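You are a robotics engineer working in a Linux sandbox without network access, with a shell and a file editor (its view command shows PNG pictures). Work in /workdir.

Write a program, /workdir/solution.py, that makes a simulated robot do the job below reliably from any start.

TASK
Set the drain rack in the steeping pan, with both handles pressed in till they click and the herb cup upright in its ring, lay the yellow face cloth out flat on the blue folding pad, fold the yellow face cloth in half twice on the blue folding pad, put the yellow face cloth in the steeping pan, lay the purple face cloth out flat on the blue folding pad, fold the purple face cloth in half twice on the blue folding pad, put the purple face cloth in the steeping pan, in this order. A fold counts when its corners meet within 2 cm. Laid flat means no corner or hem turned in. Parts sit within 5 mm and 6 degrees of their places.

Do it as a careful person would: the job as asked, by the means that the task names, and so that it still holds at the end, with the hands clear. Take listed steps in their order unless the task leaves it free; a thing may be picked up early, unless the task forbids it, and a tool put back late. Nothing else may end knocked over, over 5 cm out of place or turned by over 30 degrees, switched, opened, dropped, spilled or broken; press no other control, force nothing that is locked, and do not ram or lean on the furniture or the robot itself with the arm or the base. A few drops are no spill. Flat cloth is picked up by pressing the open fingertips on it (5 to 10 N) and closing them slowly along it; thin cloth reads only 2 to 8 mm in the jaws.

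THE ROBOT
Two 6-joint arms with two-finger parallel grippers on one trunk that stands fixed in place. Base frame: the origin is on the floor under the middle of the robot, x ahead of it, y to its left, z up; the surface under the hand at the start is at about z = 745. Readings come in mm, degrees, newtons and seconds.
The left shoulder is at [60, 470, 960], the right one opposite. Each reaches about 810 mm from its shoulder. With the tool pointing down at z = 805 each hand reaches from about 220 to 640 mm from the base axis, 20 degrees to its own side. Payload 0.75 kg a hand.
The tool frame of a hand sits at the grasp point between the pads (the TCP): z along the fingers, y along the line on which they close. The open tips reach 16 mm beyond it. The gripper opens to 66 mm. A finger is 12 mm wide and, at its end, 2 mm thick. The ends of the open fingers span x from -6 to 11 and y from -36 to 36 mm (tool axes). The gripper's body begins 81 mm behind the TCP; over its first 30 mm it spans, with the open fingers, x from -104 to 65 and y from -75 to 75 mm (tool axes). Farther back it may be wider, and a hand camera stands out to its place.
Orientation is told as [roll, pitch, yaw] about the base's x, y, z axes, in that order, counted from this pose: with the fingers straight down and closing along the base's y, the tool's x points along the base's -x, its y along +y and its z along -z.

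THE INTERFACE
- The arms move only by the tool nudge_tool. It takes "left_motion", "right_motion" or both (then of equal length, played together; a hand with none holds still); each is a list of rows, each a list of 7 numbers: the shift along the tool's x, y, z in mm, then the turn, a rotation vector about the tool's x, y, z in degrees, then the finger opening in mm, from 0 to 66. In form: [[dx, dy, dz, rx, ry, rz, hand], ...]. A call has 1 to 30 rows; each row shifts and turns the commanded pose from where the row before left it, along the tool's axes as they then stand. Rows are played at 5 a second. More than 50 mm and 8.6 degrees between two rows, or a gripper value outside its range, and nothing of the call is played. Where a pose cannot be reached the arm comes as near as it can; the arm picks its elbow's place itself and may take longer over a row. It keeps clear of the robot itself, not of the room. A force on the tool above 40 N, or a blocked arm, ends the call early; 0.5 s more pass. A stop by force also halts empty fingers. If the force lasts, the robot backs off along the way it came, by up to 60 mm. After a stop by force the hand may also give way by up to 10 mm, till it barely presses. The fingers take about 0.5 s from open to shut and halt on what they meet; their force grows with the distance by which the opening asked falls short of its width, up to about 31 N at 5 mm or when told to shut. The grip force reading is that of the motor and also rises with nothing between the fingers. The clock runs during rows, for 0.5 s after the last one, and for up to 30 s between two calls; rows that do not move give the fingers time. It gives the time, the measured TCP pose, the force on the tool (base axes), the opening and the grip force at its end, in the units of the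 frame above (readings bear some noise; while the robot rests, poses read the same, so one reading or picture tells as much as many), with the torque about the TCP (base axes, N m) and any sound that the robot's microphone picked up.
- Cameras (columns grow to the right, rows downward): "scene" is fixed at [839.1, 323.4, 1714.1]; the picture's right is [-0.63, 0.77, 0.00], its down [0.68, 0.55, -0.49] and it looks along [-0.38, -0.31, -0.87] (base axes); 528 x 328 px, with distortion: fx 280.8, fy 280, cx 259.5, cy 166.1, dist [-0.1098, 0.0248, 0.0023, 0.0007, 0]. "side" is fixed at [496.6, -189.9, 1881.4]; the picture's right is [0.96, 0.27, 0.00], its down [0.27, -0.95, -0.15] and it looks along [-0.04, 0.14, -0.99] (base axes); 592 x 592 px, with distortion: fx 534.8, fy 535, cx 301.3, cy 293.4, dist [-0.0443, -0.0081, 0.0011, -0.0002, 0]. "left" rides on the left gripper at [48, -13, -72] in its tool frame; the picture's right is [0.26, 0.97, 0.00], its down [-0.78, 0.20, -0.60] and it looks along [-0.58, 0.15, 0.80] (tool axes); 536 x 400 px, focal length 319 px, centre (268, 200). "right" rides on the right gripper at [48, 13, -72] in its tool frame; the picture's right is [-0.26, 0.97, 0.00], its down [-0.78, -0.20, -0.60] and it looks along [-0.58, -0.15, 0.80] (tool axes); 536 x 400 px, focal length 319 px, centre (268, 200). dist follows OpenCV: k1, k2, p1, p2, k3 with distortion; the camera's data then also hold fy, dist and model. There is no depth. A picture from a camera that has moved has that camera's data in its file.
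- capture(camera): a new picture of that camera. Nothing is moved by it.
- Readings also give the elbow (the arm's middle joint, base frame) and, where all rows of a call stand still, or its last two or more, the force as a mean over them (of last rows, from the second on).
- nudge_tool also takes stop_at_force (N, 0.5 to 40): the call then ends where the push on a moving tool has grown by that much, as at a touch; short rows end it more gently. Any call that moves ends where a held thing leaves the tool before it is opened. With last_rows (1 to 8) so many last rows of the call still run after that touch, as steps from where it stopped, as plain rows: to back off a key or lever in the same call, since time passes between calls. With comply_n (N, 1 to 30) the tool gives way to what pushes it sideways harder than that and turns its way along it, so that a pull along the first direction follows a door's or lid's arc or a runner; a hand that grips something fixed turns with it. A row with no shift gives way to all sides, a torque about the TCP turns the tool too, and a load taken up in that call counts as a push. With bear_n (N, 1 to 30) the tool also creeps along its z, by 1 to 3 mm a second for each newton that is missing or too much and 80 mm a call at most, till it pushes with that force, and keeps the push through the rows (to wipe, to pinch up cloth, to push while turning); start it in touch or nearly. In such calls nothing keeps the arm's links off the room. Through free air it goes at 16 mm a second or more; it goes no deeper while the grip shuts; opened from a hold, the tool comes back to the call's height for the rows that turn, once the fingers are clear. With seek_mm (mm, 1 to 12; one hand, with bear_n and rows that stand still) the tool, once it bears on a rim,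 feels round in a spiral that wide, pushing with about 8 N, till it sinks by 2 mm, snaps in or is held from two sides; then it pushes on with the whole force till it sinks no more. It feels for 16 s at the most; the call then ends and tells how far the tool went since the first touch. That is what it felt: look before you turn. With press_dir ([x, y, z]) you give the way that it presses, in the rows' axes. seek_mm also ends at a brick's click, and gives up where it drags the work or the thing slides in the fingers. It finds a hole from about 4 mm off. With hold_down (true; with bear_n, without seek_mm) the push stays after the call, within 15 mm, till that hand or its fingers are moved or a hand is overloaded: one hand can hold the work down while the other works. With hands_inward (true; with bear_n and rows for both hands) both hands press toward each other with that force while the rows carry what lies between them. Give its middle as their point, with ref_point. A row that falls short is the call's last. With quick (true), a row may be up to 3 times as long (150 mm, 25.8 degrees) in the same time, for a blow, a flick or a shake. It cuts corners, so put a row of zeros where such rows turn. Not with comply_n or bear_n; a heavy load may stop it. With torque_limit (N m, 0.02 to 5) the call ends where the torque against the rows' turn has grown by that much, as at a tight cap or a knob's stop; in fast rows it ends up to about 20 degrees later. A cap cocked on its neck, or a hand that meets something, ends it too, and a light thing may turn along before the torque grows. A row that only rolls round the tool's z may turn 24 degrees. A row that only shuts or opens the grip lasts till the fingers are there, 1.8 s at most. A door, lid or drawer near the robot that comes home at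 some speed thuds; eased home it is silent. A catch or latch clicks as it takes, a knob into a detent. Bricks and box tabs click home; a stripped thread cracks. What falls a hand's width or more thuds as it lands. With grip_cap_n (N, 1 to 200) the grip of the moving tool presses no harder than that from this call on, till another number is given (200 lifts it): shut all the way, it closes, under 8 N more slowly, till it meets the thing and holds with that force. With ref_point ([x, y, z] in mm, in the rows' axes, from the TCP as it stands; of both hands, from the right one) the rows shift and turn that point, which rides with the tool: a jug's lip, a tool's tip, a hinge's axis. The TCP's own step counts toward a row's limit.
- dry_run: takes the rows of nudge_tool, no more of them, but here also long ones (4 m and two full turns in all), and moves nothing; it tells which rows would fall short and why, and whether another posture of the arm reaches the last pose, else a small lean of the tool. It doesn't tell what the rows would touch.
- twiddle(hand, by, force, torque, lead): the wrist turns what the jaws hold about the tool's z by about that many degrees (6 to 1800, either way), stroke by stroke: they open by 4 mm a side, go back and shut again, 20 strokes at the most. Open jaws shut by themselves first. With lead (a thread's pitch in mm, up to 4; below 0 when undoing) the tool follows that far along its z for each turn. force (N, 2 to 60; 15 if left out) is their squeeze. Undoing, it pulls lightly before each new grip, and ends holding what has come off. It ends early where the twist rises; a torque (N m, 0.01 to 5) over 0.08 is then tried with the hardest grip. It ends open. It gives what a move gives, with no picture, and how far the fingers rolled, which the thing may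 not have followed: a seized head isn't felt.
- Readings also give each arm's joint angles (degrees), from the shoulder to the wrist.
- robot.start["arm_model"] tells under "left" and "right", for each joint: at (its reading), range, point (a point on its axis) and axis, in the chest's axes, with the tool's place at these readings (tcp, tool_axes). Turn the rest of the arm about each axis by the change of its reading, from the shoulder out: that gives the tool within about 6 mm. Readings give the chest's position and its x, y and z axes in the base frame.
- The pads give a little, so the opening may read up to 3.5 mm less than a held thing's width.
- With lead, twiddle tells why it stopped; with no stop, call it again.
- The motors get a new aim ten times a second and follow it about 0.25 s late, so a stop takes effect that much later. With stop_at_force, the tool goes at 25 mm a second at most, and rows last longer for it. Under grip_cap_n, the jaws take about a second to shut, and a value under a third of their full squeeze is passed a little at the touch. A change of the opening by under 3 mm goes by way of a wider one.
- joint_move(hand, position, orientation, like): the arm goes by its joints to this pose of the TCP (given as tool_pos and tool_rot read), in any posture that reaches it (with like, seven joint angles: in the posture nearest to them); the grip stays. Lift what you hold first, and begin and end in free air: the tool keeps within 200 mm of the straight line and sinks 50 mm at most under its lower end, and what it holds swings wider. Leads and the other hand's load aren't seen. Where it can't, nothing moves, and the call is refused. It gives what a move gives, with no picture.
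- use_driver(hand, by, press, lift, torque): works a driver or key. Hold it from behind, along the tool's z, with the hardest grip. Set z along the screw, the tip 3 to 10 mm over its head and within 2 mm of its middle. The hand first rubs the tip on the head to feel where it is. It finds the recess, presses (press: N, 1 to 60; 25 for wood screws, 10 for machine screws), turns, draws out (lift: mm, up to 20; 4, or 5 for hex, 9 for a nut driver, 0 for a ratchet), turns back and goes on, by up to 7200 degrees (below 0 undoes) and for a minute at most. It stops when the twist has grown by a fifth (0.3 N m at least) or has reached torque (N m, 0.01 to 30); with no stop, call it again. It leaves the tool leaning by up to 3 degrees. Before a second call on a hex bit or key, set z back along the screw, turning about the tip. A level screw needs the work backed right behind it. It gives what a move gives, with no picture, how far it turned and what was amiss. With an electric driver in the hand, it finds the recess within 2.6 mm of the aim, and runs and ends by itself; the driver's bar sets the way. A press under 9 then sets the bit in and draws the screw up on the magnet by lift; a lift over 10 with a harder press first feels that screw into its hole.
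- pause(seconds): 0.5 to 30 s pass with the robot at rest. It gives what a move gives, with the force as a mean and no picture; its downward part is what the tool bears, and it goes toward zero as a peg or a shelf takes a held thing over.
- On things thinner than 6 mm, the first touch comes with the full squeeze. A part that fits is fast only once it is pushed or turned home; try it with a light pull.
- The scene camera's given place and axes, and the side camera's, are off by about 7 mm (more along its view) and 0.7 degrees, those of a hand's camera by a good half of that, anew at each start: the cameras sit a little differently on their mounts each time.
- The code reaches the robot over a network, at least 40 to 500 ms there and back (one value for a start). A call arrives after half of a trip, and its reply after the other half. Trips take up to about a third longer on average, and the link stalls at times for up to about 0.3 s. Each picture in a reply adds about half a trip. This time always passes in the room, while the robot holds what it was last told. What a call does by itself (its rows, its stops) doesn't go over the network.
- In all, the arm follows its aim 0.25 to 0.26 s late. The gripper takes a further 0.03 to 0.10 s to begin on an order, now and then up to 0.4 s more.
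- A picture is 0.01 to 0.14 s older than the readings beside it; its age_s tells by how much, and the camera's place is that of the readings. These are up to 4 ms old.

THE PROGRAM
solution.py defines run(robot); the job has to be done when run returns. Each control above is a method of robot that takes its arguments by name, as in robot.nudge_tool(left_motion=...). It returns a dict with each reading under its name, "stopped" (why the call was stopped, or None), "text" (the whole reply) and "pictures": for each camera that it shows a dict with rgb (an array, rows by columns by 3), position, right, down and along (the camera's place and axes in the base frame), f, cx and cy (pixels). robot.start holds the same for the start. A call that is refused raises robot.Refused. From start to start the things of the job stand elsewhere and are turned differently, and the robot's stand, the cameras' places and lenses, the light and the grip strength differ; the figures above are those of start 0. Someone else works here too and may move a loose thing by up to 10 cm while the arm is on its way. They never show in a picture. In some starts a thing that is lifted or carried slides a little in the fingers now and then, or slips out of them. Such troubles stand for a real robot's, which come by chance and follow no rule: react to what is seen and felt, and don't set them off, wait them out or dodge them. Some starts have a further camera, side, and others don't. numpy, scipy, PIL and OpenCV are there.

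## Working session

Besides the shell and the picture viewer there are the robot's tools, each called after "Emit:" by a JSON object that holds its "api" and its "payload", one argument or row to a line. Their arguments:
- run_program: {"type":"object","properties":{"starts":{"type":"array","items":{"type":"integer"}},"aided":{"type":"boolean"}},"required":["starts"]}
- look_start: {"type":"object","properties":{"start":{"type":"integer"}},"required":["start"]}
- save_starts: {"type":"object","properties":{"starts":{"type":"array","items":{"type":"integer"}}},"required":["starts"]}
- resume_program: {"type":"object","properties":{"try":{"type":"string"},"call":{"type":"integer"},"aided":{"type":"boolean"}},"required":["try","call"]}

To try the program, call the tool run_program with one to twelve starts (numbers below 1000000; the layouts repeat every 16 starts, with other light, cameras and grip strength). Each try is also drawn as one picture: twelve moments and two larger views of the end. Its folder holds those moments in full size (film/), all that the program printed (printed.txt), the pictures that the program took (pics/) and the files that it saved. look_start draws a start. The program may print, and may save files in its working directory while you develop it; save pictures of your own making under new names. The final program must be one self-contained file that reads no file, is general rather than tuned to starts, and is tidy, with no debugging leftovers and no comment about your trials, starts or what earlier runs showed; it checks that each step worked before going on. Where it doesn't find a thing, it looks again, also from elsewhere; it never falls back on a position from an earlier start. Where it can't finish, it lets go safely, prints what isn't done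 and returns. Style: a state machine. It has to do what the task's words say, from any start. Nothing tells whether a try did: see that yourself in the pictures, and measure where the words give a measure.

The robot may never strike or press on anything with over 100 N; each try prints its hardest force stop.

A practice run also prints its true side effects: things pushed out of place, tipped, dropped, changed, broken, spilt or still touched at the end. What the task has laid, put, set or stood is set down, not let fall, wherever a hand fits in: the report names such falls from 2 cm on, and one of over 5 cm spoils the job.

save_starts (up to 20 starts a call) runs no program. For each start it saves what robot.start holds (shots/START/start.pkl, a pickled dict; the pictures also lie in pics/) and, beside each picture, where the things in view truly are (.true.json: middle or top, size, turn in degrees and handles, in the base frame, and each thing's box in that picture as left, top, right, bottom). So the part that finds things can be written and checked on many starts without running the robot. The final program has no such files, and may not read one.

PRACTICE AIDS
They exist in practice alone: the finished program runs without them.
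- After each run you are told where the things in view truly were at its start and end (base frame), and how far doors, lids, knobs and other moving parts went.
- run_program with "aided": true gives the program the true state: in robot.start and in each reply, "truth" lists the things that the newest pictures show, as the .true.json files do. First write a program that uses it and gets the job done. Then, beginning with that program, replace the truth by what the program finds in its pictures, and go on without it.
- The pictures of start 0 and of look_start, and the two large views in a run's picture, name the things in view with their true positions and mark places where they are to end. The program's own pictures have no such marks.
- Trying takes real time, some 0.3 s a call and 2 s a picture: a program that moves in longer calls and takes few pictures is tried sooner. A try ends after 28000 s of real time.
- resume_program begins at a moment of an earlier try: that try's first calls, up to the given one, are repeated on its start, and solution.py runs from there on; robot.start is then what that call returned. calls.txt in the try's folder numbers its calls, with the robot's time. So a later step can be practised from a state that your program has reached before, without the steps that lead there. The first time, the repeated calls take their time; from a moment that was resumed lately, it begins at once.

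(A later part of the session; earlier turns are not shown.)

```bash
cd /workdir; ls; wc -l src/*.py exp/*.py
```

```text
__pycache__
cl
dev.py
dv.py
ex.sh
exp
fake.py
lg
pics
py
runs
shots
solution.py
src
start0
tmp
   119 src/10_base.py
    54 src/20_kin.py
   224 src/25_body.py
   153 src/30_rack_vision.py
    75 src/35_colour.py
   106 src/40_calib.py
   171 src/45_parts.py
    46 src/50_grasp.py
   295 src/60_assembly.py
   126 src/70_cloth_vision.py
   415 src/75_cloth.py
     7 exp/b1.py
    25 exp/b2.py
    38 exp/b3.py
    31 exp/c1.py
    32 exp/c2.py
    74 exp/c3.py
    24 exp/c4.py
    27 exp/c5.py
    45 exp/c6.py
    39 exp/c7.py
    51 exp/ch.py
    29 exp/e1.py
    19 exp/e2.py
    16 exp/e3.py
    41 exp/e4.py
    12 exp/e5.py
   117 exp/hook.py
    59 exp/rig.py
  2470 total
```

```bash
cd /workdir; cat src/75_cloth.py
```

```text
# ---------------------------------------------------------------- pinching and carrying a cloth

LAYER, FLAP = 6.0, 26.0
STRAIGHT_UP = (np.zeros(3), 0)


def at_tips(point, R):
    return Pose(point - R @ TIP_MIDDLE, R)


def holding(hand, point, azimuth, lean=10.0):
    """The shut fingertips at a point, leant away from the shoulder by at least so much and as far as reach asks."""
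    twist = wrap(azimuth - bearing(point - hand.shoulder))
    lean = min(lean, 0.28 * (norm((point - hand.shoulder)[:2]) - 200))
    steepest = min(38 + 0.4 * max(point[2] - PAD_Z - 10, 0), 68)
    while True:
        pose = at_tips(point, hand.aim(point, lean, 0, twist))
        if hand.stretch(pose) < LONGEST - 20 or lean >= steepest:
            return pose
        lean += 2


def laying(point, azimuth, way, roll, lean=10.0):
    """The shut fingertips at a point, pointing back against a level way by roll degrees."""
    return at_tips(point, turn(np.cross(UP, way) * roll) @ tilted(azimuth, lean))


def arch(start, end, angles):
    """Points of an arch over which a hem is turned."""
    span = end - level(start, end[2])
    return [end - span * (1 + math.cos(angle)) / 2 + UP * 0.42 * norm(span) * math.sin(angle) for angle in np.radians(angles)]


def holds(hand):
    return hand.asked < 1 and hand.opening > 0.7


def easiest_lean(hand, pose_for):
    """The cost and the pose of the lean that strains the arm least."""
    options = []
    for lean in range(-20, 39, 4):
        pose = pose_for(lean)
        strain = hand.stretch(pose) - LONGEST
        options.append((0.25 * abs(lean - 12) + 0.5 * max(strain + 40, 0) + 20 * max(strain + 4, 0), lean, pose))
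    return min(options, key=lambda option: option[0])


class Pinch:
    """A way to take up cloth: the outer fingertip stands at a point, the inner one a span farther in and raised by a roll."""

    def __init__(self, hand, point, inward, span, roll, press):
        across = np.cross(inward, UP)
        self.hand, self.inward, self.span, self.press = hand, inward, span, press
        self.azimuth = bearing(across * np.sign(across @ (point - hand.shoulder)))
        outer_tip = vec(FINGER_TIP[0], -np.sign(heading(self.azimuth + 90) @ inward) * span / 2, FINGER_TIP[2])

        def pose_for(lean):
            R = turn(across * roll) @ tilted(self.azimuth, lean)
            return Pose(level(point, PAD_Z) - R @ outer_tip, R)

        self.cost, self.lean, self.pose = easiest_lean(hand, pose_for)
        self.spot = self.pose.apply(TIP_MIDDLE)


class CornerPinch(Pinch):
    """A pinch beside a corner: over the hem if the outer fingertip finds the ground there, else on top of the cloth."""

    def __init__(self, hand, patch, corner, azimuth, span, over_hem):
        across, inward = heading(azimuth), heading(azimuth + 90)
        inward = -inward * np.sign(inward @ corner.outward)
        spots = patch.cells[np.linalg.norm(patch.cells - corner.point, axis=1) < 60]
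        outer, inner = (np.array([patch.depth(spots + side * span / 2 * inward + edge * across) for edge in (-5, 5)]) for side in (-1, 1))
        footing = np.minimum(inner.min(0), 10) - np.abs(outer.max(0) + 6) if over_hem else np.minimum(np.minimum(inner, outer).min(0), 5)
        best = np.argmax(2 * footing - np.linalg.norm(spots - corner.point, axis=1))
        super().__init__(hand, spots[best] - span / 2 * inward, inward, span, 5 * over_hem, 6.0)
        self.corner, self.over_hem = corner, over_hem
        self.anchor = self.spot if over_hem else self.spot + inward * span / 2
        self.tab = FLAP if over_hem else (self.anchor - corner.point) @ inward


class Laundry:
    """Lays a cloth out, folds it and puts it in the pan."""

    def __init__(self, body, pad, colour, rack, posts):
        self.body, self.pad, self.colour, self.rack, self.posts = body, pad, colour, rack, posts
        self.place, self.patch, self.hung = None, None, 0.0
        self.hangs, self.misses, self.best, self.idle, self.dice = 0, 0, 0.0, 0, np.random.default_rng(0)

    def rough_place(self):
        patch = Patch([self.body.look(name) for name in self.body.fixed[-1:]], self.colour, 765)
        return patch.middle if patch.found else None

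    def inspect(self):
        """Look from above until the cloth's whole outline has been seen."""
        body, pictures = self.body, []
        target = self.rough_place() if self.place is None else self.place
        for attempt in range(4):
            if target is None:
                break
            near = [hand for hand in body.hands if norm((target - hand.shoulder)[:2]) < 800]
            ways = {hand: [parked(hand)] for hand in body.hands}
            for hand in near:
                lean = np.clip((norm((target - hand.shoulder)[:2]) - 520) / 7, -28, 14)
                ways[hand] = [hand.viewpoint(level(target, PAD_Z), 480 if len(near) > 1 else 400, lean, 0, (0, 25, -25, 0)[attempt])]
            body.travel(ways, speed=220, spin=38, opening=OPEN)
            pictures += [body.look(hand) for hand in near]
            patch = Patch(pictures, self.colour)
            if patch.found and (len(patch.unseen) < 6 or attempt == 3):
                self.patch, self.place = patch, patch.middle
                return patch
            target = (patch.middle + patch.unseen.mean(0)) / 2 if patch.found else self.rough_place()
        self.place = None
        raise Setback(f"the {self.colour} cloth was not seen")

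    def allows(self, plan):
        return plan.cost < 200 and plan.hand.margin(plan.pose) > 0 and clearance(plan.pose.shifted(UP * 12), plan.span, self.posts) > -4

    def pinches(self, hand, corner, liking):
        """The pinches that a hand can make at a corner, the best first; after misses, of the other kind and turned otherwise."""
        outward, plans = bearing(corner.point - hand.shoulder), []
        if norm((corner.point - hand.shoulder)[:2]) > 740:
            return []
        for twist in range(-85, 86, 10):
            plan = CornerPinch(hand, self.patch, corner, outward + twist, min(44 + 4 * self.misses, 56), self.misses % 2 == 0)
            plan.cost += liking(plan.azimuth) + 0.05 * abs(twist) + self.dice.uniform(0, 8 * self.misses)
            plans.append(plan)
        return sorted(filter(self.allows, plans), key=lambda plan: plan.cost)

    def pinch_pair(self, left, right):
        """Pinches at two corners for both hands at once, closing across the line between them; None if there are none."""
        toward = bearing(right.point - left.point)
        plans = [self.pinches(hand, corner, lambda azimuth: 0.5 * abs(wrap(azimuth - wish)))[:8]
                 for hand, corner, wish in zip(self.body.hands, (left, right), (toward, toward + 180))]
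        for pair in sorted(itertools.product(*plans), key=lambda pair: pair[0].cost + pair[1].cost):
            if self.body.gap({plan.hand: plan.pose for plan in pair}) > 20:
                return pair
        return None

    def bear_down(self, aims, presses):
        """Go down until each hand stays behind its aim by its press, in mm."""
        downs = {hand: -UP - 0.7 * unit((aim.p - hand.shoulder) * (1, 1, 0)) for hand, aim in aims.items()}
        lacks = presses
        for _ in range(3):
            aims = {hand: aims[hand].shifted(lack * downs[hand]) for hand, lack in lacks.items()}
            if not aims or self.body.travel({hand: [aim] for hand, aim in aims.items()}, speed=40, free=False, ease=False):
                break
            lacks = {hand: presses[hand] - (hand.pose.p[2] - aim.p[2]) for hand, aim in aims.items()}
            lacks = {hand: lack for hand, lack in lacks.items() if lack > 2.5}

    def pinch(self, *plans):
        """Press the open fingertips down, shut them slowly, and lift a little."""
        body = self.body
        high = 16 if self.patch.area < 0.45 * SIDE ** 2 and isinstance(plans[0], CornerPinch) else 6
        ways = {hand: [parked(hand)] * 2 for hand in body.hands}
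        ways.update({plan.hand: [plan.pose.shifted(UP * 70), plan.pose.shifted(UP * (high + 14))] for plan in plans})
        body.travel(ways, speed=200, spin=38, opening=plans[0].span)
        body.travel({plan.hand: [plan.pose.shifted(UP * high)] for plan in plans}, speed=60, free=False)
        aims = {}
        for plan in plans:
            ground = 0 if np.all(np.abs(self.pad.inverse().apply(plan.spot)[:2]) < PAD_HALF) else TABLE_Z - PAD_Z
            off = plan.hand.tips - plan.spot
            top = max(ground, off[2] - high - 3)
            aims[plan.hand] = plan.pose.shifted(UP * top - off * (0.5, 0.5, 0) * (top <= 0))
        for share in (1.0, 0.7, 0.4):
            self.bear_down(aims, {plan.hand: plan.press * share for plan in plans})
            self.pressed = {plan.hand: (plan.hand.tips - plan.spot, plan.hand.force) for plan in plans}
            steps = [*np.linspace(1, 0, round(max(hand.asked for hand in aims) / 5.5) + 2)[1:], 0, 0]
            if not body.play({hand: [hand.row_to(hand.command.shifted(-0.1 * UP), width) for width in np.multiply(steps, hand.asked)] for hand in aims}):
                break
            for hand in aims:
                hand.asked, aims[hand] = hand.opening, hand.pose
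        else:
            body.grip(aims, 0, 1.0)
        self.shut_at = {hand: hand.tips for hand in aims}
        body.travel({hand: [hand.pose.shifted(UP * 22)] for hand in aims}, speed=70, free=False, ease=False)
        self.misses = 0 if all(map(holds, aims)) else self.misses + 1
        if self.misses:
            raise Setback("the pinch caught no cloth")

    def carry(self, ways, **options):
        """Move with the cloth; a stop that leaves it in the fingers is tried once more."""
        if self.body.travel(ways, **options) and all(map(holds, ways)):
            ahead = min(int(np.argmin([norm(pose.p - hand.pose.p) for pose in way])) for hand, way in ways.items())
            self.body.travel({hand: way[ahead:] for hand, way in ways.items()}, **dict(options, speed=70, spin=20))
        if not all(map(holds, ways)):
            raise Setback("the cloth slipped out of the fingers")

    def let_go(self, exits, width=58.0):
        """Open the hands and rise. An exit tells the level way to leave by, and which finger stays: 1 the rear one, -1 the front one."""
        rows, widths = {}, np.linspace(0, width, 5)[1:]
        for hand, (way, still) in exits.items():
            closing = hand.pose.R[:, 1] * np.sign(hand.pose.R[:, 1] @ way) * still
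            poses = [hand.pose.shifted(closing * max(each - hand.opening, 0) / 2 + UP * 0.2 * step) for step, each in enumerate(widths)]
            poses += [poses[-1].shifted(way * share + UP * rise) for share, rise in ((0.33, 3), (0.67, 7), (1, 14), (1.1, 40), (1.1, 70), (1.1, 100))]
            commands = hand.commands([hand.within_reach(pose) for pose in poses], False)
            rows[hand] = [hand.row_to(command, each) for command, each in zip(commands, [*widths, *[width] * 6])]
        if self.body.play(rows):
            self.body.grip(exits, width, 0.4)
            self.body.travel({hand: [hand.pose.shifted(UP * 90)] for hand in exits}, speed=130, ease=False)

    def recover(self):
        """After a setback: lower whatever is still held, and let go."""
        held = {hand: level(hand.tips, PAD_Z + 25) for hand in self.body.hands if holds(hand)}
        ways = {hand: [holding(hand, point, bearing(point - hand.shoulder))] for hand, point in held.items() if hand.tips[2] > point[2] + 15}
        if ways:
            self.body.travel(ways, speed=120, free=False)
        low = {hand: STRAIGHT_UP for hand in self.body.hands if hand.tips[2] < PAD_Z + 120 or hand.asked < 20}
        if low:
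            self.let_go(low)
        self.place = np.mean(list(held.values()), 0) if ways else self.place

    # ---- laying it out

    def hang(self):
        """Let the cloth hang from one corner and trail it out over the pad, away from the pan."""
        body, options = self.body, []
        for corner in self.patch.corners:
            far = norm(corner.point - self.patch.middle)
            for hand in body.hands:
                plans = self.pinches(hand, corner, lambda azimuth: 0.15 * abs(abs(wrap(azimuth + 90 - bearing(corner.outward), 180)) - 45))
                if plans:
                    keen = 60 * corner.neatness + 0.3 * far - 0.2 * corner.angle - 0.3 * plans[0].cost + self.dice.uniform(0, 15 * self.misses)
                    if self.hung:
                        keen += 0.2 * norm(corner.point - self.dropped)
                    options.append((keen + 100 * hand.sign, len(options), plans[0]))
        if not options:
            raise Setback(f"the {self.colour} cloth is out of reach")
        plan = max(options)[2]
        hand, other = plan.hand, body.other(plan.hand)
        self.pinch(plan)
        azimuth = -hand.sign * (15, 85)[self.hangs % 2]
        top = vec(self.pad.p[0] - 40, hand.sign * 20, PAD_Z + 420)
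        self.hangs += 1
        self.carry({hand: [hand.pose.shifted(UP * 80), holding(hand, level(hand.tips, PAD_Z + 330), azimuth, 35), holding(hand, top, azimuth, 45)]},
                   speed=220, spin=38)
        body.go(other, other.viewpoint(top - UP * 250, 480, 38), speed=220, spin=38, opening=OPEN)
        self.hung = self.measure(hand, other)
        start = vec(top[0], self.pad.p[1] - 95, PAD_Z + self.hung + 20)
        end = vec(top[0], start[1] + self.hung + 70 if hand is body.left else 130, PAD_Z + 14)
        body.go(other, parked(other), speed=220, spin=38)
        self.carry({hand: [holding(hand, start, azimuth, 30), holding(hand, end + (0, -30, 12), azimuth, 20), holding(hand, end, azimuth, 20)]},
                   speed=150)
        self.let_go({hand: self.exit_for(plan, azimuth, vec(0, 1, 0))})
        self.place, self.dropped = end - (0, self.hung / 2, 0), end

    def measure(self, hand, other):
        return float(np.clip(hanging_length(self.body.look(other), self.colour, hand.tips), 120, 390))

    @staticmethod
    def exit_for(plan, azimuth, way):
        """A long tab that points backward, when the hand draws the cloth along a way, is stroked out."""
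        backward = turn(UP * (azimuth - plan.azimuth)) @ plan.inward @ way > 0.7
        return (28 * way, 1) if backward and not plan.over_hem else STRAIGHT_UP

    def choose_pair(self):
        """The two pinches that are most likely to be at the ends of one hem."""
        patch, options = self.patch, []
        for left, right in itertools.permutations(patch.corners, 2):
            length, slant = norm(left.point - right.point), abs(wrap(bearing(left.point - right.point) - 90))
            if 0.72 * SIDE < length < 1.2 * SIDE and slant < 105:
                score = left.neatness + right.neatness + math.exp(-((length - SIDE) / 35) ** 2) + math.exp(-(patch.stray(left, right) / 30) ** 2)
                farther = np.cross(left.point - right.point, patch.middle - left.point)[2] > 0
                options.append((score - slant / 160 + 0.4 * farther + self.dice.uniform(0, 0.4 * self.misses), len(options), left, right))
        for score, _, left, right in sorted(options, reverse=True)[:5]:
            pair = self.pinch_pair(left, right) if score > 0.7 else None
            if pair:
                return pair
        return None

    def spread(self, pair):
        """Lift the cloth by two corners, and draw it onto the pad from the far side."""
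        line = pair[0].corner.point - pair[1].corner.point
        width = (pair[0].anchor - pair[1].anchor) @ unit(line) + np.clip(SIDE - norm(line), 0, 20) + 2
        middle = self.pad.p[1] + np.clip(15 - self.pad.p[1], 0 if self.patch.area > 0.7 * SIDE ** 2 else 20, 25)
        hem = np.clip(300, self.pad.p[0] - PAD_HALF[0] + 16, self.pad.p[0] - PAD_HALF[0] + 30)
        drop = SIDE - np.mean([plan.tab for plan in pair])
        self.pinch(*pair)
        self.hung = 0.0
        lifts, draws, exits = {}, {}, {}
        for plan in pair:
            hand, azimuth = plan.hand, -plan.hand.sign * 90
            exits[hand] = self.exit_for(plan, azimuth, vec(-1, 0, 0))
            end = vec(hem + np.clip(plan.tab, FLAP, 40), middle + hand.sign * width / 2, PAD_Z + 13)
            lifts[hand] = [hand.pose.shifted(UP * 50), holding(hand, vec(440, end[1], PAD_Z + drop + 70), azimuth, 35),
                           holding(hand, vec(hem + SIDE + 55, end[1], PAD_Z + drop + 25), azimuth, 35)]
            draws[hand] = [holding(hand, end + step, azimuth, 20) for step in ((30, 0, 16), (0, 0, 0))]
        self.carry(lifts, speed=190, spin=36)
        self.carry(draws, speed=130)
        self.let_go(exits)
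        self.place = vec(hem + SIDE / 2, middle, PAD_Z)

    def on_pad(self, margin=0.0):
        return np.all(np.abs(self.pad.inverse().apply(self.patch.rim)[:, :2]) < PAD_HALF - margin)

    def work_open(self):
        """One more move toward a flat cloth: a spread while spreads make headway, else a hang."""
        share = self.patch.area / SIDE ** 2
        if not self.misses:
            self.idle = 0 if share > self.best + 0.04 or share > 0.8 else self.idle + 1
            self.best = max(self.best, share)
        ready = self.hung > 1.08 * SIDE or (share > 0.44 and self.idle < 3 and (self.hangs or share > 0.6))
        pair = self.choose_pair() if ready and self.misses < 4 else None
        if pair:
            self.spread(pair)
        else:
            self.best = 0.0
            self.hang()

    # ---- folding it

    f1_span, f1_roll, f1_high, f1_aside, f1_slide, f1_inset = 44.0, 12.0, 19.0, -4.0, 5.0, 16.0

    def set_down(self, ways, exits):
        self.carry(ways, speed=90, spin=30, free=False)
        self.body.settle({hand: way[-1] for hand, way in ways.items()}, 1.5, 2)
        self.let_go(exits)

    def hem_pinch(self, hand, corner, along, inward):
        """A pinch over a straight hem beside its corner, as square to the hem as reach allows."""
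        plans = []
        for skew, roll in itertools.product(range(0, 41, 5), (self.f1_roll, 5.0)):
            way = math.cos(math.radians(skew)) * inward + math.sin(math.radians(skew)) * along
            gap = 6 + 0.1 * skew
            plan = Pinch(hand, corner + (self.f1_inset - 0.2 * skew) * along - gap * way, way, self.f1_span, roll, 5.5)
            plan.cost += 0.6 * skew - roll
            plan.skew, plan.roll = skew, roll
            plans.append(plan)
        best = min(filter(self.allows, plans), key=lambda plan: plan.cost, default=None)
        if best is None:
            raise Setback("the far corners are out of reach")
        return best

    def fold_once(self):
        """Lay the far hem on the near one, a little toward the right: the second fold pushes it back."""
        near_right, far_right, far_left, near_left = (corner.point for corner in self.patch.quad())
        leftward = unit(near_left + far_left - near_right - far_right)
        back = np.cross(UP, leftward)
        corners = ((self.body.left, far_left, near_left), (self.body.right, far_right, near_right))
        plans = [self.hem_pinch(hand, far, -hand.sign * leftward, back) for hand, far, _ in corners]
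        self.pinch(*plans)
        ways, aside = {}, (near_left + near_right - far_left - far_right) @ leftward / 2 + self.f1_aside
        for plan, (hand, _, near) in zip(plans, corners):
            shut = self.shut_at[hand]
            end = shut + back * ((near - shut) @ back - self.f1_slide - FLAP) + leftward * (aside + hand.sign)
            points = arch(shut, level(end, PAD_Z + self.f1_high), (45, 80, 115, 140, 162, 180))
            square = bearing(-hand.sign * leftward)
            azimuths = square + wrap(plan.azimuth - square) * vec(1, 0.6, 0.2, 0, 0, 0)
            ways[hand] = [holding(hand, point, azimuth, 20) for point, azimuth in zip(points, azimuths)]
        self.set_down(ways, {hand: STRAIGHT_UP for hand in ways})
        self.place = (near_left + near_right) / 2 - back * SIDE / 4

    def edge_point(self, a, b, share):
        """The point of the outline at a share of the way from one corner to the next, and the way inward from there."""
        along = unit(b.point - a.point)
        inward, point = np.cross(UP, along), a.point + share * (b.point - a.point)
        offsets = self.patch.rim - point
        beside = (np.abs(offsets @ along) < 8) & (np.abs(offsets @ inward) < 40)
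        return point + inward * (offsets[beside] @ inward).min(initial=20), inward

    f2_span, f2_roll, f2_gap, f2_press, f2_share, f2_high, f2_still, f2_flap = 60.0, 20.0, 6.0, 3.5, 0.45, 30.0, 1.0, 36.0

    def find_corner(self, hand, guess):
        """Where a corner that lies on the pad is, seen by a hand that is near it."""
        patch = Patch([self.body.look(hand)], self.colour, PAD_Z + LAYER)
        found = [corner.point for corner in patch.corners if norm(corner.point - guess) < 40] if patch.found else []
        return min(found, key=lambda point: norm(point - guess), default=guess)

    def fold_twice(self):
        """Draw the strip to where the left hand reaches all of it, and lay its left end on the right one."""
        body, hand, quad = self.body, self.body.left, self.patch.quad()
        point, inward = self.edge_point(quad[2], quad[3], 1 - self.f2_share)
        plan = Pinch(hand, point - self.f2_gap * inward, inward, self.f2_span, self.f2_roll, self.f2_press)
        self.pinch(plan)
        fixed, moved, shut = quad[0].point, quad[3].point, self.shut_at[hand]
        way = unit(fixed - moved)
        beside = (shut - moved) @ np.cross(UP, way)
        draw = -way * np.clip(-85 - fixed[1], 0, 130)
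        other = body.right.viewpoint(fixed + draw + (15, 15, 0), 300, -5)
        self.carry({hand: [at_tips(shut + draw + UP * 24, plan.pose.R)]}, speed=70, free=False)
        body.go(body.right, other, speed=220, spin=38)
        fixed = self.find_corner(body.right, fixed + draw)
        body.go(body.right, parked(body.right), speed=220, spin=38)
        way = unit((fixed - moved - draw) * (1, 1, 0))
        end = level(fixed + np.cross(UP, way) * beside - way * self.f2_flap, PAD_Z + self.f2_high)
        poses = []
        for point in arch(shut + draw, end, (35, 65, 90, 115, 140, 162, 180)):
            options = [laying(point, bearing(way) + 90, way, -roll, 20) for roll in range(10, 57, 2)]
            poses.append(next((pose for pose in options if hand.stretch(pose) < LONGEST - 12), options[-1]))
        self.fixed = fixed
        self.set_down({hand: poses}, {hand: (way, self.f2_still)})
        self.place = fixed + (np.cross(UP, way) - way) * SIDE / 4

    # ---- putting it in the pan

    st_span, st_roll, st_gap, st_press, st_share, st_high, st_lay = 66.0, 24.0, 6.0, 3.5, 0.4, 20.0, 24.0

    def stow(self, below):
        """Take the folded cloth by its open end and lay it on the rack."""
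        hand, quad = self.body.right, self.patch.quad()
        point, inward = self.edge_point(quad[0], quad[1], self.st_share)
        plan = Pinch(hand, point - self.st_gap * inward, inward, self.st_span, self.st_roll, self.st_press)
        self.pinch(plan)
        middle = np.mean([corner.point for corner in quad], 0)
        swing = turn(UP * wrap(bearing(self.rack.R[:, 0]) - plan.azimuth, 90))
        floor, way = level(self.rack.p, PAD_Z + PLATE_Z + below), swing @ inward
        last = floor + swing @ ((plan.spot - middle) * (1, 1, 0)) + way * 8 + UP * self.st_high
        drop, high = SIDE / 2 - 15, PAD_Z + SIDE / 2 + 110
        first, R = level(last + way * 105, floor[2]), swing @ turn(np.cross(inward, UP) * (self.st_lay - self.st_roll)) @ plan.pose.R
        self.carry({hand: [at_tips(level(hand.tips + inward * 25, PAD_Z + drop), plan.pose.R), at_tips(level(hand.tips + inward * 35, high), plan.pose.R),
                           at_tips(level(first, high), R), at_tips(first + UP * (drop + 15), R)]}, speed=110)
        self.carry({hand: [at_tips(level(last + way * 45, floor[2] + 0.6 * drop), R), at_tips(last, R)]}, speed=70, free=False)
        self.let_go({hand: STRAIGHT_UP}, 62)
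        self.place = floor
```

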